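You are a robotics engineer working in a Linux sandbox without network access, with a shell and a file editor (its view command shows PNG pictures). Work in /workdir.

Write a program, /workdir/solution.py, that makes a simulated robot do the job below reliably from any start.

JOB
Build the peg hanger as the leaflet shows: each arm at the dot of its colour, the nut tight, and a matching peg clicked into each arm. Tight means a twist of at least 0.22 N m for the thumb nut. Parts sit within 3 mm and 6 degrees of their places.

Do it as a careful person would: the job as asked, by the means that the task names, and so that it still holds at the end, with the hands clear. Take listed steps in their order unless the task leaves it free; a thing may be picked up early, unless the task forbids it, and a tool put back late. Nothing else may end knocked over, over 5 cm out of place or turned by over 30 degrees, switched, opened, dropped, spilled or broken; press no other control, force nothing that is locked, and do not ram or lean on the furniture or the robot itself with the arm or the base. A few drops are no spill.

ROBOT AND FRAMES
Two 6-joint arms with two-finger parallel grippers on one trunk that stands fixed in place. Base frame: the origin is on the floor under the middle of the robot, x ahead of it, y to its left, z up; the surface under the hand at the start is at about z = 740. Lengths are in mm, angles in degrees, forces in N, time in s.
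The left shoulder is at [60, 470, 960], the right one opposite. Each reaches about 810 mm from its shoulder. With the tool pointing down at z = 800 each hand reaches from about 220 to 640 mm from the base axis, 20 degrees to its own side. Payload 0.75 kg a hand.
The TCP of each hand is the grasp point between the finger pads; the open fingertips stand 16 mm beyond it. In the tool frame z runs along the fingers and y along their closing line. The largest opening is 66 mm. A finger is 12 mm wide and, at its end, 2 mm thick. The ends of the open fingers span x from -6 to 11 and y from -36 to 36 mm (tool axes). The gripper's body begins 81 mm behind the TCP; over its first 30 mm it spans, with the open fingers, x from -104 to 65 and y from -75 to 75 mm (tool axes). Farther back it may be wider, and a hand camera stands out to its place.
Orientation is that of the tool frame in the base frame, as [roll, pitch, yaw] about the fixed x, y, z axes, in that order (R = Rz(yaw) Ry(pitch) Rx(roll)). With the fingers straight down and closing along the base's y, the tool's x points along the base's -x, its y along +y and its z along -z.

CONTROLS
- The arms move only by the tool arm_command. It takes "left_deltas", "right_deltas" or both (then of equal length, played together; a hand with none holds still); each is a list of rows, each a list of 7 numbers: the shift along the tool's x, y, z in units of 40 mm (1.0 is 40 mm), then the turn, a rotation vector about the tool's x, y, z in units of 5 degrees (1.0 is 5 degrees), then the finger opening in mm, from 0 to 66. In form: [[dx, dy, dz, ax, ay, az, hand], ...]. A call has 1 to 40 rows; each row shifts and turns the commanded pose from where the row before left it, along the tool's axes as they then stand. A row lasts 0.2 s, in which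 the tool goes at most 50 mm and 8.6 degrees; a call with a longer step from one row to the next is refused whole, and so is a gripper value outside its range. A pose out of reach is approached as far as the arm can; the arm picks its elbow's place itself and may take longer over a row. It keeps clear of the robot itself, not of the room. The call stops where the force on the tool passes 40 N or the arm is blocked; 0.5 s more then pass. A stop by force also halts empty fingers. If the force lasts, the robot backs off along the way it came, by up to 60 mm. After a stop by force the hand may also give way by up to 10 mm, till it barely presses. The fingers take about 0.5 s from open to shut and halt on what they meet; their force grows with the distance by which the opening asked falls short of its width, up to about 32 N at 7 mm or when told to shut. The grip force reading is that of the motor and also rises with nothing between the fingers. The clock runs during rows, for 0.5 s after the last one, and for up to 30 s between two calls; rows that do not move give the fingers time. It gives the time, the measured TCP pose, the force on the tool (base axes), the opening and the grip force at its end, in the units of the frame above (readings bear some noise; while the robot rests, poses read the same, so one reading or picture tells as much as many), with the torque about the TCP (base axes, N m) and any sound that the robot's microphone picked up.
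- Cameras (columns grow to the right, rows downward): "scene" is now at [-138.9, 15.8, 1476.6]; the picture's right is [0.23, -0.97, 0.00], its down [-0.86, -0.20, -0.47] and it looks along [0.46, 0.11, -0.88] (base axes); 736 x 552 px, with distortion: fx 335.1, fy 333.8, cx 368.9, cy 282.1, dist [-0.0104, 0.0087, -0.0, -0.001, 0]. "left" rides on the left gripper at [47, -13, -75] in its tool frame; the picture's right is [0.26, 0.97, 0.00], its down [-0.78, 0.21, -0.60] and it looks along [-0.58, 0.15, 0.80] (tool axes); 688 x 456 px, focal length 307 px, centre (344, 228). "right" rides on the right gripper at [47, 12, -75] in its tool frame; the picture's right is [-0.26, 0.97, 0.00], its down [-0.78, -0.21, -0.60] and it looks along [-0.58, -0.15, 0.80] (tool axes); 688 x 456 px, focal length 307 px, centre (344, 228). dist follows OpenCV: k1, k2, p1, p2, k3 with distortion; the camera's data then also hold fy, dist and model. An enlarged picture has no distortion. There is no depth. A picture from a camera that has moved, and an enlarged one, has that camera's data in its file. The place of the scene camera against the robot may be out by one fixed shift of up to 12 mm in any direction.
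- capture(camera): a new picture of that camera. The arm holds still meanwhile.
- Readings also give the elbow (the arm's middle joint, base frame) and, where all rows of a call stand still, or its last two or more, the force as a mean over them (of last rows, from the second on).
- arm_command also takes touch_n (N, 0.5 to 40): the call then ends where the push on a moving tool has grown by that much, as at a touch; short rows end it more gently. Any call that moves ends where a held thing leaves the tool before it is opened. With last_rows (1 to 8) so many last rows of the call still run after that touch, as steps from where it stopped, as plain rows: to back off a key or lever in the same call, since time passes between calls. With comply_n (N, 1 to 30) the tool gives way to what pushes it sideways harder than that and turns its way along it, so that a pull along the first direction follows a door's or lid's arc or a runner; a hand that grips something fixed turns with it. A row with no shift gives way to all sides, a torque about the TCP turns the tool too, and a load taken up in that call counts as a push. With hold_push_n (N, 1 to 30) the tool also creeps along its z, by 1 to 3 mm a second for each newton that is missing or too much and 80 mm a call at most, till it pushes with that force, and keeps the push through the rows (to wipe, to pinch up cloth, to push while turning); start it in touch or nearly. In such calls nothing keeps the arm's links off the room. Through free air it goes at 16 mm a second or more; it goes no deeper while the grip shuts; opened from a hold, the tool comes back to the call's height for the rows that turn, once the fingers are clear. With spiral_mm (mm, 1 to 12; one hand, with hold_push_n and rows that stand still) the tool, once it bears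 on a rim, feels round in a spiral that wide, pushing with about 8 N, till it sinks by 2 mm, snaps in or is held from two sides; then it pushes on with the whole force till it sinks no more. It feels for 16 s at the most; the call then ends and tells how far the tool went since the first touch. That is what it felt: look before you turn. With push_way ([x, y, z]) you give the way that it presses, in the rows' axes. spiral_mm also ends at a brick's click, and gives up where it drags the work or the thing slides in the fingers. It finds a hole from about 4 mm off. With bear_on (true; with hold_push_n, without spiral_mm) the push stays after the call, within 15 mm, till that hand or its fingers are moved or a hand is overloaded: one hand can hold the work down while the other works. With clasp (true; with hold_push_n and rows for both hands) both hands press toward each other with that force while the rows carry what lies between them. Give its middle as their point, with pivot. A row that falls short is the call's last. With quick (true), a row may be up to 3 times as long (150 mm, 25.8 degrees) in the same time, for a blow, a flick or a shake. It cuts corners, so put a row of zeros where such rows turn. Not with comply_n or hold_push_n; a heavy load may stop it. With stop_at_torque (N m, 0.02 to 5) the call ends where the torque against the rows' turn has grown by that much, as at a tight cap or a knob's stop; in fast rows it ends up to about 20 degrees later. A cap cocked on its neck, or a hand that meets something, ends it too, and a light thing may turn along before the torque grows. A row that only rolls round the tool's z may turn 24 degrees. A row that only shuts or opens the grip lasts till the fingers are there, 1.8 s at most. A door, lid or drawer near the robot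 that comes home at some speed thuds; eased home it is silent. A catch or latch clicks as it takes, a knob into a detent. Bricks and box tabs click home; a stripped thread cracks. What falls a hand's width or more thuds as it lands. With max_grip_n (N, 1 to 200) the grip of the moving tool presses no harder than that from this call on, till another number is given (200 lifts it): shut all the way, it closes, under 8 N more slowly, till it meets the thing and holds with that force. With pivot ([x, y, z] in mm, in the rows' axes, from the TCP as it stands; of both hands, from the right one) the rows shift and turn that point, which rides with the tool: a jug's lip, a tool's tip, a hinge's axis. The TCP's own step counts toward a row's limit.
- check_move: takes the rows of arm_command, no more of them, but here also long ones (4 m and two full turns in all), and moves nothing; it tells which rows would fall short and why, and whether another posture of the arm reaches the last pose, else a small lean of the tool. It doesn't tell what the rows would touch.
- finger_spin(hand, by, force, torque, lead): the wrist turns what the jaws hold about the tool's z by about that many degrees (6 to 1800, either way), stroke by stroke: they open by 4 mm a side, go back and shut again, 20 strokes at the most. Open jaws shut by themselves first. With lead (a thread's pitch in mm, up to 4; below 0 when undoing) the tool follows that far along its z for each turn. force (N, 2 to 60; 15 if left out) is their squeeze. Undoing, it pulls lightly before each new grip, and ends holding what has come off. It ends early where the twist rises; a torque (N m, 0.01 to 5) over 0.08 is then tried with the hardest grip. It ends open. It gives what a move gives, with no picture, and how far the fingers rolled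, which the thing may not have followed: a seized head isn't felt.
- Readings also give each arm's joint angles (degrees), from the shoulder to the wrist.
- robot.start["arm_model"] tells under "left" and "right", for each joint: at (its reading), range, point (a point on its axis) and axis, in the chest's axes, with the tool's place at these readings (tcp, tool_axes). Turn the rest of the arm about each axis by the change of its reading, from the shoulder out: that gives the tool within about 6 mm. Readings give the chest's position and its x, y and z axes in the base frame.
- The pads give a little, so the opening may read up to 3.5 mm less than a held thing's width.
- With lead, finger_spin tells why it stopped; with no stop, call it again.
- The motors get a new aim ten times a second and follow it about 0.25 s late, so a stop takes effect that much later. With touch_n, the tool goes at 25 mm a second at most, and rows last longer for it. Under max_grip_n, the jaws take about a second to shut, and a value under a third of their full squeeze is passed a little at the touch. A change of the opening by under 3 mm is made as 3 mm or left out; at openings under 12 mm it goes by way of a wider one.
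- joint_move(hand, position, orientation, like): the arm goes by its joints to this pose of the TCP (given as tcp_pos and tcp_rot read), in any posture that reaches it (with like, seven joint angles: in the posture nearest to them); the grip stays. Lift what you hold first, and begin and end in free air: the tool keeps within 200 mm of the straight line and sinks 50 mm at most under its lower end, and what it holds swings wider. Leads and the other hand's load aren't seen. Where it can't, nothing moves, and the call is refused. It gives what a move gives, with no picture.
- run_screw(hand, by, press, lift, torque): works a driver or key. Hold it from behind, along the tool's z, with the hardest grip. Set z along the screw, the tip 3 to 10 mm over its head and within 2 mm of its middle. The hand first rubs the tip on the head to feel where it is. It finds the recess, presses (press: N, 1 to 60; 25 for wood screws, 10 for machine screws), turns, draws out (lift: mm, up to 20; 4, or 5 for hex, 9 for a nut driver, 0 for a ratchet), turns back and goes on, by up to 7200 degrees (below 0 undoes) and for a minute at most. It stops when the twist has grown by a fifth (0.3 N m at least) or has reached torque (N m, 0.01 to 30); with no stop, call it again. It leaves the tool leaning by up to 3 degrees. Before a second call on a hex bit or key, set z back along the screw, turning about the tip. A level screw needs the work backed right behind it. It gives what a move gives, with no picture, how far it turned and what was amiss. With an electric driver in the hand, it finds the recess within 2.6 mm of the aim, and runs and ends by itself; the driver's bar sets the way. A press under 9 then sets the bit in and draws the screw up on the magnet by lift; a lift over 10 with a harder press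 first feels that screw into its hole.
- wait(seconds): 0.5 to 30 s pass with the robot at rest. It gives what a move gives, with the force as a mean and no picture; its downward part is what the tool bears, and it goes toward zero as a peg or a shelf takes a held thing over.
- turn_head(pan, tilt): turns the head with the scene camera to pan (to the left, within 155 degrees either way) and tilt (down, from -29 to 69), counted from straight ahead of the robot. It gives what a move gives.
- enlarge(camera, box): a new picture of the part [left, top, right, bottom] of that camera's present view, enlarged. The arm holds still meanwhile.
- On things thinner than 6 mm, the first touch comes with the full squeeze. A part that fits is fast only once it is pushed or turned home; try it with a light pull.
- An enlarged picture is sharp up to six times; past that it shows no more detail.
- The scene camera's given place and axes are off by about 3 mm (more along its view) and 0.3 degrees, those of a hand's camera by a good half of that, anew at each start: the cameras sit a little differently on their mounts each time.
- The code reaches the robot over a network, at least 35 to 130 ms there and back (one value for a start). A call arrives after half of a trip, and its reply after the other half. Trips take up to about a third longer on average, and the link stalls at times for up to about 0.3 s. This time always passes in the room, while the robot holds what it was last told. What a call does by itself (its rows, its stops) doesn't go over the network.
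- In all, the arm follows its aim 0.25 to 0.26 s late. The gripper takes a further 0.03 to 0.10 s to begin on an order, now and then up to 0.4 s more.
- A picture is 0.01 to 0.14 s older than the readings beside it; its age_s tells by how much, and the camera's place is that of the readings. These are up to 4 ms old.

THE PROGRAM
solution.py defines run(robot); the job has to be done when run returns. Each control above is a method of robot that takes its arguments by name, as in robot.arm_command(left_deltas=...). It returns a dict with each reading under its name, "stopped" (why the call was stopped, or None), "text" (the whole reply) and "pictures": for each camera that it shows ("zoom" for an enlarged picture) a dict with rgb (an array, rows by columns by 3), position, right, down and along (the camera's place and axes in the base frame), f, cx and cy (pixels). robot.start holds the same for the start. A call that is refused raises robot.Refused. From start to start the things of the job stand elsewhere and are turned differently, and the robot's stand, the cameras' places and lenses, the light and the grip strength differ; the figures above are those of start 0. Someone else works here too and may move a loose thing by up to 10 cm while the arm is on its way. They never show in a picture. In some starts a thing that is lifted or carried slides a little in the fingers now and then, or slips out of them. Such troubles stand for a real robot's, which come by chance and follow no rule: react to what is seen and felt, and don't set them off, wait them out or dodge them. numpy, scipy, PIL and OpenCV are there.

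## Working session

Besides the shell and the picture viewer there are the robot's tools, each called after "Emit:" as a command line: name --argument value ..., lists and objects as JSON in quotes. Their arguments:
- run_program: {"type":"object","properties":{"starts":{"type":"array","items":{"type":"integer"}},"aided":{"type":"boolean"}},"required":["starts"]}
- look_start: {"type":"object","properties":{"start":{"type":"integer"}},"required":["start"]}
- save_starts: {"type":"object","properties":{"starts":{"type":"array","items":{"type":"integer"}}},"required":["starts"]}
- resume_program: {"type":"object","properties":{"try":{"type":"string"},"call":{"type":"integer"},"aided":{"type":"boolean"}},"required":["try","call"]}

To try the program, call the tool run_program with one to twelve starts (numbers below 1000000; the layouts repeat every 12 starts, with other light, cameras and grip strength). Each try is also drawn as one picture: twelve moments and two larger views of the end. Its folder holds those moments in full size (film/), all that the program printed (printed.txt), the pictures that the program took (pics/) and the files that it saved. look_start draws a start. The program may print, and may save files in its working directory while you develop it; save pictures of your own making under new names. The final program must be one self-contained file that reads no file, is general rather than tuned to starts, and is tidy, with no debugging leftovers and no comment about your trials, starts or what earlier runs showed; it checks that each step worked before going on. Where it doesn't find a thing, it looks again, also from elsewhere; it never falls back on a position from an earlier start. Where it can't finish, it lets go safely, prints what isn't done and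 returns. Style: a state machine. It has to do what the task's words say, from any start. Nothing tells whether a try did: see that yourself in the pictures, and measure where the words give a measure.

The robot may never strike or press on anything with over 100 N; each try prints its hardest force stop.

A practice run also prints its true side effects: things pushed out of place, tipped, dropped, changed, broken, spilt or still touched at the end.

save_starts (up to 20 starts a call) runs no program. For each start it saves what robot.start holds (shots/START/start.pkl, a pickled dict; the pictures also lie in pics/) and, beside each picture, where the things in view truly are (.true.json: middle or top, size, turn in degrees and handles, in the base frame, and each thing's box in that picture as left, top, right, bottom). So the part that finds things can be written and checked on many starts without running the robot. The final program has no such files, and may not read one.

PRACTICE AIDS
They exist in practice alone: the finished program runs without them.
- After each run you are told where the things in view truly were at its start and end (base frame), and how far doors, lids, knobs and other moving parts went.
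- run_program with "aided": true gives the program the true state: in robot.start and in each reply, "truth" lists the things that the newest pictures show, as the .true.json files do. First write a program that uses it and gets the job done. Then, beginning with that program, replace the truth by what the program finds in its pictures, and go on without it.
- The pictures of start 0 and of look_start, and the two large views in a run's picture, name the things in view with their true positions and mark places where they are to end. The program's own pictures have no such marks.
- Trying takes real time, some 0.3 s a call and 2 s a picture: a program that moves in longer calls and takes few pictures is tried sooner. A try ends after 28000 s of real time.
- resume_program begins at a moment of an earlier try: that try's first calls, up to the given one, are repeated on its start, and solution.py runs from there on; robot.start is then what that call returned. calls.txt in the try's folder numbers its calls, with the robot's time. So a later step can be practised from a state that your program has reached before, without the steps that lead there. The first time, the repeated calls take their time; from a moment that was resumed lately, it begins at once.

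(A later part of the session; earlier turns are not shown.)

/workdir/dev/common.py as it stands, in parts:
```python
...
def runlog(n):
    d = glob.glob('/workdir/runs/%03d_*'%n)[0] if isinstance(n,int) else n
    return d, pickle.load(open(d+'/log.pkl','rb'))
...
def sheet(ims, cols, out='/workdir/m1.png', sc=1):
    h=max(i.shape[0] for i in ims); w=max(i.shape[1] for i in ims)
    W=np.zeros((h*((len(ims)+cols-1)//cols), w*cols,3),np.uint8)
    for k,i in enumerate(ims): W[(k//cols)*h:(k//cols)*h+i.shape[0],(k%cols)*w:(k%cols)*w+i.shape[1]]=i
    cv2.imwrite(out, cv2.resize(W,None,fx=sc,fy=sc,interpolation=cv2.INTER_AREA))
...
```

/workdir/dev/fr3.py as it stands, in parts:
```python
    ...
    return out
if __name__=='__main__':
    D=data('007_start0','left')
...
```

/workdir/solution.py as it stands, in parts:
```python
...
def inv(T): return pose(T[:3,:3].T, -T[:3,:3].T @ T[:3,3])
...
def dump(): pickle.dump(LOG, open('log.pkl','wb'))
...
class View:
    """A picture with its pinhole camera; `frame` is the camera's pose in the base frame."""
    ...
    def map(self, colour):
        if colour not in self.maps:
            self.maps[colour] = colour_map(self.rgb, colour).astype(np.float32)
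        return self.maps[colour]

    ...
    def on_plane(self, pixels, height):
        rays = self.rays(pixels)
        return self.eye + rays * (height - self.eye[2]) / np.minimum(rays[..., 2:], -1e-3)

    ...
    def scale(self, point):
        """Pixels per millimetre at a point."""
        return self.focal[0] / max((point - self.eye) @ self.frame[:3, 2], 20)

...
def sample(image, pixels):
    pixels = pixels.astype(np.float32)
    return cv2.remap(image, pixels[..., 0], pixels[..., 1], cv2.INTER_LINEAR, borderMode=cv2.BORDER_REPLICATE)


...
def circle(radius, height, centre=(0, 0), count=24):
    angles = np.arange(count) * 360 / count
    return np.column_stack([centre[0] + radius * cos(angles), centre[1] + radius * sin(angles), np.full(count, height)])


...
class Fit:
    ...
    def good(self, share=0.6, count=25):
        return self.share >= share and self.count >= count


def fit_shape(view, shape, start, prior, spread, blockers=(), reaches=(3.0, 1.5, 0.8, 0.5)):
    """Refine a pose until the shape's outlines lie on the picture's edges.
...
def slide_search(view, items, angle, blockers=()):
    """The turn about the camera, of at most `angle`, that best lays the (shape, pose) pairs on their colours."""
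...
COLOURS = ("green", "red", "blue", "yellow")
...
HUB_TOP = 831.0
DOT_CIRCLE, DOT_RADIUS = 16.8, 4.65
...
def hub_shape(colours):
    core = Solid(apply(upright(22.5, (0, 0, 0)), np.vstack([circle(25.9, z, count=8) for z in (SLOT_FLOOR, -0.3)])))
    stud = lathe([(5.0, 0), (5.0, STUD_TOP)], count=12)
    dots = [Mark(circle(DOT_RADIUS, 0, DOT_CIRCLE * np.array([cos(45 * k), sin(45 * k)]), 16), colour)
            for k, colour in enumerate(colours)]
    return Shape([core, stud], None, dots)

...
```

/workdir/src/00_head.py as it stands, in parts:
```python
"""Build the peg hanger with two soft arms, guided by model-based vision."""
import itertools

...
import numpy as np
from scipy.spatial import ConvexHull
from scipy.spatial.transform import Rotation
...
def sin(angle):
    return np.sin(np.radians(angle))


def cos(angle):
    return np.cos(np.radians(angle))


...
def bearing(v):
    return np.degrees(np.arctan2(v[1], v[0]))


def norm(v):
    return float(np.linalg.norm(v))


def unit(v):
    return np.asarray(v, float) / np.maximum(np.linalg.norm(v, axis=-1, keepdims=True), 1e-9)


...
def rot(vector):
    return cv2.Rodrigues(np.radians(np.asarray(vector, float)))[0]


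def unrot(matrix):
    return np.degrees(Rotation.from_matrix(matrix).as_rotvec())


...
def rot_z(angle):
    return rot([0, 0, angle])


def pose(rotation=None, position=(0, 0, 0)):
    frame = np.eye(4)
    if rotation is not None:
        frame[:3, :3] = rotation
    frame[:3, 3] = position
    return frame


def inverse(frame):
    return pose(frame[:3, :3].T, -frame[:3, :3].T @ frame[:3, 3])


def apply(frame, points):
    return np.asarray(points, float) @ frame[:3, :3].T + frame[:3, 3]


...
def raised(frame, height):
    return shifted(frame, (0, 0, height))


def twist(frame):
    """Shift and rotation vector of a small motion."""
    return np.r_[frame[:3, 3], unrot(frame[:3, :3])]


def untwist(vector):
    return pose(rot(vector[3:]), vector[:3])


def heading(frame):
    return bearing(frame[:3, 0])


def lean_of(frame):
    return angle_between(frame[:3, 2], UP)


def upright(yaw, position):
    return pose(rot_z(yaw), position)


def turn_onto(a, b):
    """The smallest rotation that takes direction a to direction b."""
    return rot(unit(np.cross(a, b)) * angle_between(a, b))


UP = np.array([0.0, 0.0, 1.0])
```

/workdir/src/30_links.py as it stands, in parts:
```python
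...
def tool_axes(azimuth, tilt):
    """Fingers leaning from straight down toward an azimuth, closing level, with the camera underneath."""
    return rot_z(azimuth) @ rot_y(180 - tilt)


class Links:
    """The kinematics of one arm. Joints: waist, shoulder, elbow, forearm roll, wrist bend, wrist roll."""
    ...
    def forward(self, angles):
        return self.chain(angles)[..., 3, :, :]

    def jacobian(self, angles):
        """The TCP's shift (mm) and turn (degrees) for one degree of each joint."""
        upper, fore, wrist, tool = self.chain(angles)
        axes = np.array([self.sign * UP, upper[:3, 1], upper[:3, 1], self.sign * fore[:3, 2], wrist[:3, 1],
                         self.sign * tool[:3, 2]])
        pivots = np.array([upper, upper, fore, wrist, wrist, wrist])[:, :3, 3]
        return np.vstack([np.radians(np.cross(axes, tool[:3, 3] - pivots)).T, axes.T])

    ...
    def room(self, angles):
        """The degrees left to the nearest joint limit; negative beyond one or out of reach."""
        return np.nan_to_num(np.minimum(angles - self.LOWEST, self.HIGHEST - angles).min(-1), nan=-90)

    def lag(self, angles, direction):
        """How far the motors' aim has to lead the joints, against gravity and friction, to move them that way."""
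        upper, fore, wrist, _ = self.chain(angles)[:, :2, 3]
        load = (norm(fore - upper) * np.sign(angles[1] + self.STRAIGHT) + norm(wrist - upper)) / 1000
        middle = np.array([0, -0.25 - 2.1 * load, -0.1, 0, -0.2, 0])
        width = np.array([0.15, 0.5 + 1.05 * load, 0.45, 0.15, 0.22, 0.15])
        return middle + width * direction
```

```bash
cd /workdir; sed -i 's/-0.25 - 2.1 \* load/0.07 - 2.4 * load/; s/0.5 + 1.05 \* load/0.48 + 0.9 * load/' src/30_links.py
cat > src/40_hand.py <<'EOF'


# ---------------------------------------------------------------- driving one arm

class Setback(Exception):
    """A step did not work out; the state machine looks again and goes on from what it sees."""


def between(a, b, share):
    """The pose part of the way from a to b, along a straight line."""
    turn = rot(share * unrot(b[:3, :3] @ a[:3, :3].T))
    return pose(turn @ a[:3, :3], a[:3, 3] + share * (b[:3, 3] - a[:3, 3]))


def row_count(a, b, shift=47.0, turn=8.3):
    step = twist(inverse(a) @ b)
    return max(1, int(np.ceil(max(norm(step[:3]) / shift, norm(step[3:]) / turn))))


class Hand:
    """One arm. Poses and joint angles are true ones: the readings corrected by the calibrated offsets."""

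    def __init__(self, robot, side):
        self.robot, self.side, self.links = robot, side, Links(side)
        self.offsets = np.zeros(6)
        self.bias = np.zeros(6)
        self.opening = 66.0
        self.read(robot.start)
        self.aim = self.links.forward(self.reading)

    def read(self, reply):
        """Take the joint readings, refined by the finer reading of the tool's pose."""
        angles = np.delete(reply[self.side + "_joint angles"], 2)
        axes = Rotation.from_euler("xyz", reply[self.side + "_tcp_rot"], degrees=True).as_matrix()
        frame, slopes = self.links.forward(angles), self.links.jacobian(angles)
        miss = np.r_[reply[self.side + "_tcp_pos"] - frame[:3, 3], unrot(axes @ frame[:3, :3].T)]
        weighted = slopes.T / np.repeat([0.1, 0.06], 3) ** 2
        self.reading = angles + np.linalg.solve(weighted @ slopes + np.eye(6) / 0.05 ** 2, weighted @ miss)
        self.width = reply[self.side + "_grip_width"]
        self.force = np.array(reply[self.side + "_ft_force"])
        self.moment = np.array(reply[self.side + "_moment"])
        self.reply = reply

    @property
    def angles(self):
        return self.reading + self.offsets

    @property
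    def frame(self):
        return self.links.forward(self.angles)

    def correction(self, reading):
        """The motion that takes a pose as read to the true one."""
        return self.links.forward(reading + self.offsets) @ inverse(self.links.forward(reading))

    def solve(self, frame):
        angles = self.links.solve(frame)
        if np.isnan(angles).any():
            raise Setback(f"the {self.side} hand cannot reach that far")
        return angles

    def send(self, aims, openings=None, **options):
        """Play motor aims, one row each or more where a step is too long. Returns why it stopped, or None."""
        rows = []
        for aim, opening in zip(aims, openings or [self.opening] * len(aims)):
            start, count = self.aim, row_count(self.aim, aim)
            for index in range(count):
                target = between(start, aim, (index + 1) / count)
                step = twist(inverse(self.aim) @ target).round(7)
                rows.append([*(step[:3] / 40).tolist(), *(step[3:] / 5).tolist(), float(opening)])
                self.aim, self.opening = target, opening
        for first in range(0, len(rows), 40):
            self.read(self.robot.arm_command(**{self.side + "_deltas": rows[first:first + 40]}, **options))
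            if self.reply["stopped"]:
                self.aim = self.links.forward(self.reading)
                return self.reply["stopped"]
        return None

    def aims_for(self, path, extra=0):
        """The motor aims that make the joints follow a path of joint angles."""
        aims, previous = [], self.angles
        for angles in path:
            direction = np.clip((angles - previous) / 0.12, -1, 1)
            lead = angles - self.offsets + self.links.lag(angles, direction) + self.bias + extra
            lead[2] = max(lead[2], Links.STRAIGHT + 8)
            aims.append(self.links.forward(lead))
            previous = angles
        return aims

    def follow(self, path, rest=0, **options):
        aims = self.aims_for(path)
        return self.send(aims + aims[-1:] * rest, **options)

    def sweep(self, start, goal, pace=1.0):
        """Joint angles from start to goal, in steps that fit into a row."""
        shares = np.linspace(0, 1, 17)[:, None]
        frames = self.links.forward(start + shares * (goal - start))
        steps = np.array([twist(inverse(a) @ b) for a, b in zip(frames, frames[1:])])
        cost = np.maximum(np.linalg.norm(steps[:, :3], axis=1) / 44, np.linalg.norm(steps[:, 3:], axis=1) / 7.8)
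        cost = np.r_[0, np.cumsum(np.maximum(cost, np.abs(goal - start).max() / 16 / 12))]
        count = max(1, int(np.ceil(cost[-1] / pace)))
        return list(start + np.interp(np.linspace(0, cost[-1], count + 1)[1:], cost, shares[:, 0])[:, None] * (goal - start))

    def line(self, start, goal, step=20.0):
        """Joint angles along the straight line between two poses."""
        count = row_count(start, goal, step, step / 4)
        return [self.solve(between(start, goal, (index + 1) / count)) for index in range(count)]

    def anchor(self, angles):
        """Go to joint angles in free air by an absolute move, which also tells where the motors' aim is."""
        aim = self.links.forward(angles)
        self.read(self.robot.joint_move(
            hand=self.side, position=aim[:3, 3].tolist(), like=np.insert(angles, 2, 0).tolist(),
            orientation=Rotation.from_matrix(aim[:3, :3]).as_euler("xyz", degrees=True).tolist()))
        self.aim = aim
EOF
cat > src/45_eyes.py <<'EOF'


# ---------------------------------------------------------------- cameras and their calibration

class Eyes:
    """Takes pictures with calibrated camera poses. All cameras are calibrated together on views of the hub."""

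    CAMERAS = ("left", "right", "scene")

    def __init__(self, robot, hands):
        self.robot, self.hands = robot, hands
        self.mounts = {camera: np.eye(4) for camera in self.CAMERAS}
        self.lenses = {camera: View(robot.start["pictures"][camera]) for camera in self.CAMERAS}
        self.seats = {side: inverse(hand.aim) @ self.lenses[side].frame for side, hand in hands.items()}
        self.sightings = []

    def place(self, camera, given, reading):
        correction = self.hands[camera].correction(reading) if camera in self.hands else np.eye(4)
        return correction @ given @ self.mounts[camera]

    def view(self, camera, picture):
        view = View(picture)
        view.camera, view.given = camera, view.frame
        view.reading = self.hands[camera].reading if camera in self.hands else None
        view.frame = self.place(camera, view.given, view.reading)
        view.tool = view.frame @ inverse(self.seat(camera)) if camera in self.hands else None
        return view

    def seat(self, side):
        """A hand camera's pose in its tool frame."""
        return self.seats[side] @ self.mounts[side]

    def capture(self, camera):
        self.lenses[camera] = self.view(camera, self.robot.capture(camera=camera)["pictures"][camera])
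        return self.lenses[camera]

    def outlook(self, camera, tool=None):
        """The whole view that a camera has now, or would have at a tool pose, without taking a picture."""
        lens = copy.copy(self.lenses[camera])
        if camera in self.hands:
            lens.frame = (self.hands[camera].frame if tool is None else tool) @ self.seat(camera)
        else:
            lens.frame = self.place(camera, lens.given, None)
        return lens

    def zoom(self, camera, points, margin):
        """An enlarged picture that shows the points and a margin in millimetres round them."""
        lens = self.outlook(camera)
        size = np.array([lens.width, lens.height], float)
        pixels = np.clip(lens.pixels(points), 0, size)
        low, high = pixels.min(0), pixels.max(0)
        half = size * np.clip(((high - low + 2 * margin * lens.scale(points.mean(0))) / size).max(), 1 / 6, 1) / 2
        middle = np.clip((low + high) / 2, half, size - half)
        reply = self.robot.enlarge(camera=camera, box=np.r_[middle - half, middle + half].round(1).tolist())
        return self.view(camera, reply["pictures"]["zoom"])

    def calibrate(self, view, fit, hub):
        """Add a sighting of the hub and solve for all offsets again. Returns the hub's pose."""
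        weight = np.linalg.cholesky(np.linalg.inv(fit.covariance + np.diag(np.repeat([0.2, 0.03], 3) ** 2))).T
        self.sightings.append((view.camera, view.given, view.reading, inverse(view.frame) @ fit.frame, weight))
        level = upright(heading(hub), (hub[0, 3], hub[1, 3], HUB_TOP))
        spread = np.r_[np.tile([0.6, 0.6, 0.6, 2, 2, 2], 2), np.tile([1.2, 1.2, 2, 0.15, 0.15, 0.15], 2),
                       7, 7, 7, 0.3, 0.3, 0.3, 99, 99, 1.5, 0.1, 0.1, 99]

        def adopt(values):
            values = values.reshape(6, 6)
            for hand, offsets in zip(self.hands.values(), values):
                hand.offsets = offsets.copy()
            self.mounts = dict(zip(self.CAMERAS, map(untwist, values[2:5])))
            return level @ untwist(values[5])

        def misses(values):
            placed = adopt(values)
            return np.concatenate([values / spread] + [
                weight @ twist(inverse(self.place(camera, given, reading) @ seen) @ placed)
                for camera, given, reading, seen, weight in self.sightings])

        start = np.r_[self.hands["left"].offsets, self.hands["right"].offsets,
                      np.concatenate([twist(self.mounts[camera]) for camera in self.CAMERAS]), twist(inverse(level) @ hub)]
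        solution = least_squares(misses, start, loss="soft_l1", f_scale=2, x_scale=np.minimum(spread, 3), max_nfev=5)
        self.misfit = np.abs(solution.fun[36:]).reshape(-1, 6).max(1)
        return adopt(solution.x)
EOF
sed -i 's/^import itertools/import copy\nimport itertools/; s/^from scipy.spatial import ConvexHull/from scipy.optimize import least_squares\nfrom scipy.spatial import ConvexHull/' src/00_head.py
cat > dev/rec.py <<'EOF'

# ---- development recorder
import pickle as _pickle, time as _time
np.set_printoptions(precision=2, suppress=True, linewidth=200)
LOG = []
class Recorder:
    def __init__(s, robot):
        s.r = robot; s.Refused = robot.Refused; s.start = robot.start; s.calls = [('start', {}, s.pack(robot.start))]; s.t = 0
    def pack(s, rep):
        rep = dict(rep)
        if rep.get('pictures'):
            rep['pictures'] = {k: dict(p, rgb=cv2.imencode('.png', np.ascontiguousarray(p['rgb']))[1]) for k, p in rep['pictures'].items()}
        return rep
    def __getattr__(s, name):
        def call(**kw):
            try: rep = getattr(s.r, name)(**kw)
            except s.r.Refused as e:
                s.calls.append((name, kw, 'REFUSED ' + str(e))); raise
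            s.calls.append((name, kw, s.pack(rep))); s.t = rep.get('time_s', s.t)
            return rep
        return call
def note(*a):
    print('[%d %.0fs]' % (len(REC.calls) - 1, REC.t), *[x.round(2) if isinstance(x, np.ndarray) else round(float(x), 2) if isinstance(x, (float, np.floating)) else x for x in a])
_run = run
def run(robot):
    global REC
    if hasattr(robot, 'replay'):
        REC = robot
        return _run(robot)
    REC = Recorder(robot); t0 = _time.time()
    try: _run(REC)
    finally:
        _pickle.dump(REC.calls, open('calls.pkl', 'wb')); _pickle.dump(LOG, open('log.pkl', 'wb'))
        print('real time', round(_time.time() - t0))
EOF
cat > dev/mk.sh <<'EOF'
#!/bin/sh
# usage: mk.sh [extra files in dev/]  -> development solution.py with the recorder
cd /workdir; (cat src/[0-9]*.py; for f in "$@"; do cat dev/$f; done; cat dev/rec.py) > solution.py; python3 -m py_compile solution.py
EOF
cat > dev/x0.py <<'EOF'

def plan_view(view,z,xs,ys,step):
    X,Y=np.meshgrid(np.arange(*xs,step),np.arange(*ys,step),indexing='ij'); P=np.stack([X,Y,0*X+z],-1)
    return sample(view.rgb,view.pixels(P)),P
def find_stand(view):
    im,P=plan_view(view,820,(200,900),(-500,500),4.)
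    hsv=cv2.cvtColor(im,cv2.COLOR_RGB2HSV); wood=((hsv[...,0]>18)&(hsv[...,0]<55)&(hsv[...,1]>.22)).astype(np.float32)
    r=np.hypot(*np.mgrid[-38:39,-38:39])*4
    k=((r>60)&(r<122))*1.-((r>135)&(r<150))*1.-(r<38)*2.
    s=cv2.filter2D(wood,-1,k.astype(np.float32)); return P[np.unravel_index(s.argmax(),s.shape)]
def find_dots(view):
    dots=[]
    for c in COLOURS:
        n,lab,st,ce=cv2.connectedComponentsWithStats((view.map(c)>.5).astype(np.uint8))
        for i in range(1,n):
            X=view.on_plane(ce[i],HUB_TOP); a=st[i,4]/view.scale(X)**2/abs(unit(X-view.eye)[2])
            if 35<a<100: dots.append((c,X))
    P=np.array([d[1] for d in dots]); best=None
    for a,b in itertools.permutations(P,2):
        F=upright(bearing(a-b),(a+b)/2); d=np.linalg.norm(apply(F,circle(DOT_CIRCLE,0,count=8))[:,None]-P,axis=2)
        e=np.minimum(d.min(1),4).sum()
        if best is None or e<best[0]: best=(e,F,d)
    F=best[1]; F=upright((heading(F)+22.5)%45-22.5,F[:3,3]); d=np.linalg.norm(apply(F,circle(DOT_CIRCLE,0,count=8))[:,None]-P,axis=2)
    cols=[dots[r.argmin()][0] if r.min()<4 else None for r in d]
    return F,[c or cols[k-4] for k,c in enumerate(cols)]
def parkq(H): return H.links.solve(pose(tool_axes(-45*H.links.sign,0),[320,-730*H.links.sign,1050]))
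def goto(H,q,rest=1):
    s=H.follow(H.sweep(H.angles,q),rest)
    if s: note('stopped',s)
def setup(robot):
    hands={s:Hand(robot,s) for s in('left','right')}; eyes=Eyes(robot,hands)
    for H in hands.values(): H.anchor(parkq(H))
    robot.turn_head(pan=0,tilt=48)
    s=eyes.capture('scene'); X=find_stand(s)
    v=eyes.zoom('scene',X[None],50); HUB,cols=find_dots(v); sh=hub_shape(cols)
    f=fit_shape(v,sh,HUB,HUB,[15,15,15,3,3,5]); HUB=eyes.calibrate(v,f,f.frame); note('hub',HUB[:3,3],heading(HUB),cols,f.share)
    for H in hands.values():
        X=HUB[:3,3]; az=bearing(X-H.links.shoulder)
        for i,(da,tilt,spin,dist) in enumerate([(0,28,0,300),(28,42,0,180),(15,40,60,190),(-15,40,-60,190),(-28,42,0,170)]):
            for dt in range(0,25,3):
                Rm=tool_axes(az+da,tilt+dt)@rot_z(spin); d=unit([-0.33,-0.08*H.links.sign,0.94])
                T=pose(Rm,X-Rm@(eyes.seat(H.side)[:3,3]+d*dist)); T[2,3]=max(T[2,3],890); q=H.links.solve(T)
                if H.links.room(q)>2: break
            else: note('skip',i); continue
            goto(H,q,2)
            z=eyes.zoom(H.side,X[None],30+dist*(.14 if i==0 else .07 if i<3 else .03)); G=slide_search(z,[(sh,HUB)],9)@HUB
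            f=fit_shape(z,sh,G,G,[15,15,15,4,4,4]); e=twist(inverse(HUB)@f.frame)
            if f.good(): HUB=eyes.calibrate(z,f,HUB)
            note('see',H.side,i,f.share,e,'trk',H.angles-q,'off',H.offsets,eyes.misfit.max())
        goto(H,parkq(H),0)
    note('hub',HUB[:3,3],heading(HUB),lean_of(HUB),[twist(m) for m in eyes.mounts.values()],eyes.misfit)
    return hands,eyes,HUB,cols
EOF
cat > dev/e6.py <<'EOF'

def run(robot):
    hands,eyes,HUB,cols=setup(robot); L,R=hands['left'],hands['right']
    # gripper portraits
    eye=eyes.outlook('scene').eye; H=R; P=np.array([330,-60,1020.]); d=unit(P-eye)
    for name,dirn,op in [('y+',[0,1,0],66),('x+',[1,0,0],66),('x+c',[1,0,0],10),('x-',[-1,0,0],10),('y-',[0,-1,0],10),('z',[.5,0,.86],30)]:
        best=None
        for a in range(0,360,10):
            Rm=rot(d*a)@turn_onto(np.array(dirn,float)+1e-6,d); q=H.links.solve(pose(Rm,P+Rm[:,2]*60)); c=H.links.room(q)-.03*np.abs(q-H.angles).sum()
            if H.links.room(q)>0 and (best is None or c>best[0]): best=(c,q)
        if best is None: note('no',name); continue
        H.opening=op; goto(H,best[1],2); T=H.frame
        for k,(pts,m) in enumerate([(apply(T,[[0,0,-40]]),62),(apply(T,[[-10,0,-90]]),135)]):
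            v=eyes.zoom('scene',pts,m); LOG.append(dict(kind='portrait',name=name+str(k),call=len(REC.calls)-1,cam=v.frame,T=T,w=H.width))
        v=eyes.capture('right'); LOG.append(dict(kind='own',call=len(REC.calls)-1,seat=eyes.seat('right'),w=H.width))
    goto(R,parkq(R),0)
    # noise against step size
    H=L; T=pose(tool_axes(-40,60),H.links.shoulder*[1,1,0]+[760*cos(40),-760*sin(40),960]); H.opening=0; goto(H,H.solve(T),2); note(H.angles)
    for step in [0.02,.2,1.,3.]:
        out=[]
        for i in range(7):
            H.send([raised(H.aim,-step)]); out.append(H.angles-H.links.solve(H.aim))
        note('step',step,'elbow',np.array(out)[:,2],'wrist',np.array(out)[:,4])
    # pressing
    T=pose(tool_axes(-45,40),[430,-20,775]); goto(H,H.solve(raised(T,130)),0); H.follow(H.line(H.frame,T),1); note('above',twist(inverse(T)@H.frame),H.force)
    for n in [2,6,15,25]:
        before=H.frame; aim=H.aim
        s=H.send([H.aim]*6,hold_push_n=n,push_way=(H.aim[:3,:3].T@-UP).tolist())
        note('push',n,s,H.frame[:3,3]-T[:3,3],unrot(H.frame[:3,:3]@T[:3,:3].T),H.force,H.moment,H.reply['text'][:200].replace('\n',' | '))
    H.send([raised(H.aim,40)]*3); note('up',H.frame[:3,3]-T[:3,3],H.angles-H.offsets-H.links.solve(H.aim))
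    H.anchor(H.solve(raised(T,20))-H.offsets)
    for F in [0,3,8,14,20,8,0]:
        G=raised(T,-23); q=H.solve(G); J=H.links.jacobian(q); tau=np.degrees(J[:3].T@[0,0,-F])/1000
        s=H.send(H.aims_for([q],np.degrees(tau/np.array([43,265,227,10,37,10])))*3)
        note('ff',F,s,H.frame[:3,3]-G[:3,3],unrot(H.frame[:3,:3]@T[:3,:3].T),H.force,H.moment,'lag',H.links.solve(H.aim)-H.reading,'tau',tau)
    H.follow(H.line(H.frame,raised(T,60)))
EOF
dev/mk.sh x0.py e6.py
```

```text
(no output)
```

Emit:
run_program --starts '[0]'

```text
start 0: the program crashed; ended at 5 s after 5 calls; force stops 0; side effects: none; picture: runs/008_start0/film.png
truly, at the start (base frame, mm): hanger arm middle [618.0, 296.0, 749.0], turned 5.0 degrees; hanger arm middle [444.0, 181.0, 749.0], turned 179.0 degrees; hanger arm middle [438.0, 443.0, 749.0], turned 150.0 degrees; hanger arm middle [603.0, 351.0, 749.0], turned -8.0 degrees; hanger arm middle [482.0, 236.0, 749.0], turned 18.0 degrees; hanger arm middle [600.0, 480.0, 749.0], turned 94.0 degrees; hanger arm middle [655.0, 192.0, 749.0], turned -72.0 degrees; hanger arm middle [460.0, 314.0, 749.0], turned -4.0 degrees; clamping disc middle [316.0, -251.0, 744.0], turned -135.0 degrees; swivel peg middle [579.0, -193.0, 785.0], turned -82.0 degrees; swivel peg middle [641.0, -233.0, 785.0], turned -82.0 degrees; swivel peg middle [566.0, -98.0, 785.0], turned -82.0 degrees; swivel peg middle [628.0, -138.0, 785.0], turned -82.0 degrees; swivel peg middle [622.0, -90.0, 785.0], turned -82.0 degrees; swivel peg middle [573.0, -145.0, 785.0], turned -82.0 degrees; swivel peg middle [635.0, -186.0, 785.0], turned -82.0 degrees
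truly, at the end (base frame, mm): hanger arm middle [618.0, 296.0, 749.0], turned 5.0 degrees; hanger arm middle [444.0, 181.0, 749.0], turned 179.0 degrees; hanger arm middle [438.0, 443.0, 749.0], turned 150.0 degrees; hanger arm middle [603.0, 351.0, 749.0], turned -8.0 degrees; hanger arm middle [482.0, 236.0, 749.0], turned 18.0 degrees; hanger arm middle [600.0, 480.0, 749.0], turned 94.0 degrees; hanger arm middle [655.0, 192.0, 749.0], turned -72.0 degrees; hanger arm middle [460.0, 314.0, 749.0], turned -4.0 degrees; clamping disc middle [316.0, -251.0, 744.0], turned -135.0 degrees; swivel peg middle [579.0, -193.0, 785.0], turned -82.0 degrees; swivel peg middle [641.0, -233.0, 785.0], turned -82.0 degrees; swivel peg middle [566.0, -98.0, 785.0], turned -82.0 degrees; swivel peg middle [628.0, -138.0, 785.0], turned -82.0 degrees; swivel peg middle [622.0, -90.0, 785.0], turned -82.0 degrees; swivel peg middle [573.0, -145.0, 785.0], turned -82.0 degrees; swivel peg middle [635.0, -186.0, 785.0], turned -82.0 degrees
Traceback (most recent call last):
  File "solution.py", line 834, in run
    return _run(robot)
  File "solution.py", line 772, in run
    hands,eyes,HUB,cols=setup(robot); L,R=hands['left'],hands['right']
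                        ~~~~~^^^^^^^
  File "solution.py", line 753, in setup
    f=fit_shape(v,sh,HUB,HUB,[15,15,15,3,3,5]); HUB=eyes.calibrate(v,f,f.frame); note('hub',HUB[:3,3],heading(HUB),cols,f.share)
                                                                                 ~~~~^^^^^^^^^^^^^^^^^^^^^^^^^^^^^^^^^^^^^^^^^^^
  File "solution.py", line 828, in note
    print('[%d %.0fs]' % (len(REC.calls) - 1, REC.t), *[x.round(2) if isinstance(x, np.ndarray) else round(float(x), 2) if isinstance(x, (float, np.floating)) else x for x in a])
                          ~~~^^^^^^^^^^^
TypeError: object of type 'function' has no len()
```

```bash
cd /workdir; sed -i "s/if hasattr(robot, 'replay'):/if type(robot).__name__ in ('Replay', 'Fake'):/" dev/rec.py; dev/mk.sh x0.py e6.py
```

```text
(no output)
```

Emit:
run_program --starts '[0]'

```text
start 0: the program ran to its end; ended at 142 s after 97 calls; force stops 9, the hardest at 56 N; side effects: none; picture: runs/009_start0/film.png
truly, at the start (base frame, mm): hanger arm middle [618.0, 296.0, 749.0], turned 5.0 degrees; hanger arm middle [444.0, 181.0, 749.0], turned 179.0 degrees; hanger arm middle [438.0, 443.0, 749.0], turned 150.0 degrees; hanger arm middle [603.0, 351.0, 749.0], turned -8.0 degrees; hanger arm middle [482.0, 236.0, 749.0], turned 18.0 degrees; hanger arm middle [600.0, 480.0, 749.0], turned 94.0 degrees; hanger arm middle [655.0, 192.0, 749.0], turned -72.0 degrees; hanger arm middle [460.0, 314.0, 749.0], turned -4.0 degrees; clamping disc middle [316.0, -251.0, 744.0], turned -135.0 degrees; swivel peg middle [579.0, -193.0, 785.0], turned -82.0 degrees; swivel peg middle [641.0, -233.0, 785.0], turned -82.0 degrees; swivel peg middle [566.0, -98.0, 785.0], turned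 -82.0 degrees; swivel peg middle [628.0, -138.0, 785.0], turned -82.0 degrees; swivel peg middle [622.0, -90.0, 785.0], turned -82.0 degrees; swivel peg middle [573.0, -145.0, 785.0], turned -82.0 degrees; swivel peg middle [635.0, -186.0, 785.0], turned -82.0 degrees
truly, at the end (base frame, mm): hanger arm middle [618.0, 296.0, 749.0], turned 5.0 degrees; hanger arm middle [444.0, 181.0, 749.0], turned 179.0 degrees; hanger arm middle [438.0, 443.0, 749.0], turned 150.0 degrees; hanger arm middle [603.0, 351.0, 749.0], turned -8.0 degrees; hanger arm middle [482.0, 236.0, 749.0], turned 18.0 degrees; hanger arm middle [600.0, 480.0, 749.0], turned 94.0 degrees; hanger arm middle [655.0, 192.0, 749.0], turned -72.0 degrees; hanger arm middle [460.0, 314.0, 749.0], turned -4.0 degrees; clamping disc middle [316.0, -251.0, 744.0], turned -135.0 degrees; swivel peg middle [579.0, -193.0, 785.0], turned -82.0 degrees; swivel peg middle [641.0, -233.0, 785.0], turned -82.0 degrees; swivel peg middle [566.0, -98.0, 785.0], turned -82.0 degrees; swivel peg middle [628.0, -138.0, 785.0], turned -82.0 degrees; swivel peg middle [622.0, -90.0, 785.0], turned -82.0 degrees; swivel peg middle [573.0, -145.0, 785.0], turned -82.0 degrees; swivel peg middle [635.0, -186.0, 785.0], turned -82.0 degrees
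eft_tcp_pos: [432.8, -37.0, 837.1] | left_tcp_rot: [-179.8, 45.9, 133.7] | left_ft_force: [-11.6, 15.0, 25.0] | left_mean force: [-10.05, 12.69, 21.87] | left_moment: [0.41, 0.18, 0.19] | left_gr
[88 130s] up [ 4.59 -5.94 61.77] [-0.2   4.42  0.95 -6.73 -5.84  6.96]
[90 132s] ff 0 stopped in row 3 (left hand): the force on the tool passed its limit at 40 N (the readings are from after the stop); the commanded pose is now the measured one [ 10.59 -15.25  84.26] [-4.99 -3.83  0.17] [ 1.6 -3.2  3.4] [-0.2  -0.03 -0.07] lag [ 0.  0.  0. -0.  0.  0.] tau [0. 0. 0. 0. 0. 0.]
[91 134s] ff 3 stopped in row 4 (left hand): the force on the tool passed its limit at 46 N (the readings are from after the stop); the commanded pose is now the measured one [ 11.27 -16.17  84.35] [-5.69 -3.92  0.03] [-1.7  3.9  5.5] [-0.14  0.03 -0.07] lag [ 0. -0.  0.  0.  0. -0.] tau [0.   1.84 1.04 0.05 0.26 0.  ]
[92 135s] ff 8 stopped in row 4 (left hand): the force on the tool passed its limit at 56 N (the readings are from after the stop); the commanded pose is now the measured one [ 12.64 -17.77  84.16] [-5.92 -4.66  0.18] [-0.8  1.4  4.4] [ 0.16 -0.01  0.11] lag [ 0.  0.  0. -0.  0.  0.] tau [0.   4.91 2.77 0.13 0.69 0.  ]
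[93 137s] ff 14 stopped in row 5 (left hand): the force on the tool passed its limit at 40 N (the readings are from after the stop); the commanded pose is now the measured one [ 13.64 -17.63  84.16] [-6.76 -3.92  0.76] [ 1.9 -3.   0.1] [0.21 0.08 0.22] lag [-0.  0. -0.  0.  0. -0.] tau [0.   8.59 4.85 0.23 1.21 0.  ]
[94 138s] ff 20 stopped in row 5 (left hand): the force on the tool passed its limit at 40 N (the readings are from after the stop); the commanded pose is now the measured one [ 13.73 -17.71  83.97] [-6.39 -4.14  0.73] [-1.6 -1.1  2.5] [0.21 0.09 0.16] lag [ 0. -0. -0.  0.  0. -0.] tau [ 0.   12.27  6.93  0.33  1.73  0.  ]
[95 140s] ff 8 stopped in row 5 (left hand): the force on the tool passed its limit at 44 N (the readings are from after the stop); the commanded pose is now the measured one [ 14.36 -18.38  84.36] [-6.46 -4.46  0.06] [ 1.7 -2.9  0.8] [0.21 0.05 0.17] lag [-0.  0.  0. -0. -0.  0.] tau [0.   4.91 2.77 0.13 0.69 0.  ]
[96 141s] ff 0 stopped in row 4 (left hand): the force on the tool passed its limit at 44 N (the readings are from after the stop); the commanded pose is now the measured one [ 14.94 -19.02  84.47] [-6.68 -4.71 -0.38] [ 1.  -2.   0.5] [0.1  0.03 0.1 ] lag [ 0.  0.  0.  0.  0. -0.] tau [0. 0. 0. 0. 0. 0.]
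real time 237
```

```bash
cd /workdir; head -32 runs/009_start0/printed.txt | cut -c1-330
cat >> dev/common.py <<'EOF'

def calls(d):
    if isinstance(d,int): d=glob.glob('/workdir/runs/%03d_*'%d)[0]
    return pickle.load(open(d+'/calls.pkl','rb'))
def unpack(rep):
    rep=dict(rep)
    if rep.get('pictures'): rep['pictures']={k:dict(p,rgb=cv2.imdecode(p['rgb'],1)) for k,p in rep['pictures'].items()}
    return rep
def callview(C,i,frame=None):
    v=View(list(unpack(C[i][2])['pictures'].values())[0])
    if frame is not None: v.frame=frame
    return v
EOF
cd dev; cat > g1.py <<'EOF'
from common import *
C=calls(9); d,L=runlog(9); ims=[]
def rect(v,T,axes,fixed,ur,vr,s):
    U,V=np.meshgrid(np.arange(ur[0],ur[1],1/s),np.arange(vr[0],vr[1],1/s)); P=np.zeros(U.shape+(3,))+fixed; P[...,axes[0]]=U; P[...,axes[1]]=V
    im=sample(v.rgb,v.pixels(apply(T,P))); im=(255*(im/255)**.6).astype(np.uint8)[:,:,::-1].copy()
    st=10 if s>3 else 20
    for u in range(int(np.ceil(ur[0]/st))*st,ur[1],st):
        for w in range(int(np.ceil(vr[0]/st))*st,vr[1],st): cv2.circle(im,(int((u-ur[0])*s),int((w-vr[0])*s)),1,(0,0,255),-1)
        cv2.putText(im,str(u),(int((u-ur[0])*s)-10,10),0,.33,(0,255,255))
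    for w in range(int(np.ceil(vr[0]/st))*st,vr[1],st): cv2.putText(im,str(w),(0,int((w-vr[0])*s)+3),0,.33,(0,255,255))
    return im
P={l['name']:l for l in L if l['kind']=='portrait'}; print(list(P))
if __name__=='__main__':
  for n in ['y+','y-','x+','x+c']:
    if n+'0' in P:
        l=P[n+'0']; ims.append(rect(callview(C,l['call'],l['cam']),l['T'],(2,0) if n[0]=='y' else (2,1),np.array([0,(-35 if n=='y+' else 6 if n=='y-' else 0),0]),(-110,25),(-55,70) if n[0]=='y' else (-62,63),5))
  sheet(ims,2); ims=[]
  for n in ['y+','y-','x+','x-']:
    if n+'1' in P:
        l=P[n+'1']; ims.append(rect(callview(C,l['call'],l['cam']),l['T'],(2,0) if n[0]=='y' else (2,1),np.zeros(3),(-260,30),(-130,110),2.4))
  sheet(ims,2,'/workdir/m2.png')
EOF
python3 g1.py
```

```text
[5 5s] hub [524.46  53.48 831.01] 0.12 ['green', 'blue', 'red', 'yellow', 'green', 'blue', 'red', 'yellow'] 0.97
[7 10s] see left 0 0.97 [-5.19 -5.18  3.85  0.55 -0.46 -0.76] trk [-0.   -0.2   0.7  -0.52 -0.    1.21] off [-0.25  0.07  0.02 -0.45  0.07  0.7 ] 8.56
[9 13s] see left 1 0.99 [-4.38 -5.41  5.32  0.14 -0.75 -0.11] trk [-0.32 -0.21  0.52  1.3  -0.12 -0.49] off [-0.75  0.16  0.03  0.73  0.15  0.29] 6.11
[11 16s] see left 2 1.0 [-1.81  1.4   1.    0.06  0.17  0.11] trk [ 0.1  -0.03  0.12  0.13  0.13 -0.2 ] off [-0.68  0.12  0.04  0.87  0.09 -0.11] 1.51
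[13 20s] see left 3 1.0 [-0.38  0.13  0.08  0.09  0.08  0.02] trk [ 0.22 -0.07  0.4   0.21  0.03 -0.33] off [-0.42  0.03  0.11  0.9   0.04 -0.09] 1.55
[15 23s] see left 4 1.0 [-0.1   0.27 -0.21  0.12  0.04  0.01] trk [ 0.04 -0.19  0.3  -0.4  -0.12  0.44] off [-0.4  -0.03  0.17  0.94  0.07 -0.1 ] 1.54
[18 33s] see right 0 0.97 [ -3.39 -17.6   -9.79  -3.72   0.85  -0.01] trk [ 0.02 -0.25  0.3   0.94 -2.11 -0.02] off [ 0.17 -0.22 -0.23  0.86 -1.66 -0.01] 12.31
[20 36s] see right 1 1.0 [-5.78  2.38  0.79 -1.09  0.74  1.35] trk [-0.2   0.12  0.2   0.66 -1.33 -0.15] off [-0.19  0.   -0.03  1.79 -2.41 -0.3 ] 12.27
[22 39s] see right 2 0.99 [-1.84  2.38  0.27 -0.52  0.86  0.29] trk [-0.09  0.    0.6   0.69 -0.91 -0.95] off [-0.23  0.04  0.01  2.04 -2.83 -0.53] 14.76
[24 43s] see right 3 0.99 [ 2.8  -1.28  0.34 -0.23  0.06 -0.3 ] trk [-0.07 -0.25  0.82  0.31 -0.7  -0.77] off [-0.19 -0.12  0.58  2.37 -3.4  -1.07] 5.77
[26 46s] see right 4 0.99 [-1.76  1.65 -0.01 -0.17  0.17  0.18] trk [-0.12 -0.15  0.03  0.3   0.21 -0.15] off [-0.25 -0.04  0.26  2.32 -3.05 -1.11] 2.9
[27 52s] hub [522.24  52.81 832.7 ] 0.41 0.07 [array([ 0.89, -0.49,  2.38, -0.06,  0.06,  0.03]), array([-0.54,  1.12,  2.22, -0.12,  0.02,  0.02]), array([ 1.78,  1.57, -2.92,  0.09, -0.13,  0.03])] [0.97 1.54 0.57 0.25 0.26 0.41 2.57 2.68 1.48 2.9  2.1 ]
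[53 94s] [39.98 57.72 33.87  0.35 28.44 -0.37]
[60 100s] step 0.02 elbow [1.97 1.87 1.78 1.76 1.74 1.67 1.66] wrist [-0.    0.   -0.07 -0.08 -0.08 -0.07 -0.08]
[67 106s] step 0.2 elbow [1.51 1.18 0.92 0.81 0.33 0.43 0.46] wrist [-0.04  0.02  0.03  0.09  0.21  0.26  0.2 ]
[74 112s] step 1.0 elbow [ 0.26  0.06 -0.13 -0.3   0.02  0.21 -0.  ] wrist [0.38 0.53 0.55 0.72 0.5  0.46 0.6 ]
[81 118s] step 3.0 elbow [ 0.41 -0.07 -0.5  -0.56 -0.95 -0.5  -0.18] wrist [0.25 0.56 0.78 0.76 1.06 0.67 0.63]
[83 122s] above [-42.9   -2.37 -44.65   0.76  -1.82   0.12] [-0.2  1.2 -0.4]
[84 123s] push 2 None [ 3.43 -5.03 61.54] [-2.16 -1.31 -0.1 ] [-2.4  2.5  7.1] [0.27 0.16 0.13] time_s: 123.4 | left_tcp_pos: [428.4, -30.4, 837.5] | left_tcp_rot: [179.9, 42.8, 133.6] | left_ft_force: [-2.4, 2.5, 7.1] | left_mean force: [-1.65, 1.67, 3.46] | left_moment: [0.27, 0.16, 0.13] | left_grip_widt
[85 125s] push 6 None [ 3.75 -5.4  61.46] [-2.31 -1.46 -0.15] [-3.9  4.9  9.9] [0.3  0.15 0.15] time_s: 125.2 | left_tcp_pos: [428.7, -30.8, 837.4] | left_tcp_rot: [179.9, 43.0, 133.6] | left_ft_force: [-3.9, 4.9, 9.9] | left_mean force: [-3.13, 3.64, 8.68] | left_moment: [0.3, 0.15, 0.15] | left_grip_width
[86 127s] push 15 None [ 5.89 -8.29 61.35] [-3.29 -2.4  -0.19] [-5.4  4.3 15.7] [0.42 0.15 0.18] time_s: 127.0 | left_tcp_pos: [430.7, -33.8, 837.3] | left_tcp_rot: [-180.0, 44.3, 133.6] | left_ft_force: [-5.4, 4.3, 15.7] | left_mean force: [-6.03, 7.23, 14.15] | left_moment: [0.42, 0.15, 0.18] | left_grip_w
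[87 129s] push 25 None [  8.18 -11.45  61.14] [-4.5  -3.33 -0.22] [-11.6  15.   25. ] [0.41 0.18 0.19] time_s: 128.8 | left_tcp_pos: [432.8, -37.0, 837.1] | left_tcp_rot: [-179.8, 45.9, 133.7] | left_ft_force: [-11.6, 15.0, 25.0] | left_mean force: [-10.05, 12.69, 21.87] | left_moment: [0.41, 0.18, 0.19] | left_gr
[88 130s] up [ 4.59 -5.94 61.77] [-0.2   4.42  0.95 -6.73 -5.84  6.96]
[90 132s] ff 0 stopped in row 3 (left hand): the force on the tool passed its limit at 40 N (the readings are from after the stop); the commanded pose is now the measured one [ 10.59 -15.25  84.26] [-4.99 -3.83  0.17] [ 1.6 -3.2  3.4] [-0.2  -0.03 -0.07] lag [ 0.  0.  0. -0.  0.  0.] tau [0. 0. 0. 0. 0. 0.]
[91 134s] ff 3 stopped in row 4 (left hand): the force on the tool passed its limit at 46 N (the readings are from after the stop); the commanded pose is now the measured one [ 11.27 -16.17  84.35] [-5.69 -3.92  0.03] [-1.7  3.9  5.5] [-0.14  0.03 -0.07] lag [ 0. -0.  0.  0.  0. -0.] tau [0.   1.84 1.04 0.05 0.26 0.  ]
[92 135s] ff 8 stopped in row 4 (left hand): the force on the tool passed its limit at 56 N (the readings are from after the stop); the commanded pose is now the measured one [ 12.64 -17.77  84.16] [-5.92 -4.66  0.18] [-0.8  1.4  4.4] [ 0.16 -0.01  0.11] lag [ 0.  0.  0. -0.  0.  0.] tau [0.   4.91 2.77 0.13 0.69 0.  ]
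[93 137s] ff 14 stopped in row 5 (left hand): the force on the tool passed its limit at 40 N (the readings are from after the stop); the commanded pose is now the measured one [ 13.64 -17.63  84.16] [-6.76 -3.92  0.76] [ 1.9 -3.   0.1] [0.21 0.08 0.22] lag [-0.  0. -0.  0.  0. -0.] tau [0.   8.59 4.85 0.23 1.21 0.  ]
[94 138s] ff 20 stopped in row 5 (left hand): the force on the tool passed its limit at 40 N (the readings are from after the stop); the commanded pose is now the measured one [ 13.73 -17.71  83.97] [-6.39 -4.14  0.73] [-1.6 -1.1  2.5] [0.21 0.09 0.16] lag [ 0. -0. -0.  0.  0. -0.] tau [ 0.   12.27  6.93  0.33  1.73  0.  ]
[95 140s] ff 8 stopped in row 5 (left hand): the force on the tool passed its limit at 44 N (the readings are from after the stop); the commanded pose is now the measured one [ 14.36 -18.38  84.36] [-6.46 -4.46  0.06] [ 1.7 -2.9  0.8] [0.21 0.05 0.17] lag [-0.  0.  0. -0. -0.  0.] tau [0.   4.91 2.77 0.13 0.69 0.  ]
[96 141s] ff 0 stopped in row 4 (left hand): the force on the tool passed its limit at 44 N (the readings are from after the stop); the commanded pose is now the measured one [ 14.94 -19.02  84.47] [-6.68 -4.71 -0.38] [ 1.  -2.   0.5] [0.1  0.03 0.1 ] lag [ 0.  0.  0.  0.  0. -0.] tau [0. 0. 0. 0. 0. 0.]
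real time 237
['y+0', 'y+1', 'x+0', 'x+1', 'x+c0', 'x+c1', 'x-0', 'x-1', 'y-0', 'y-1', 'z0', 'z1']
```

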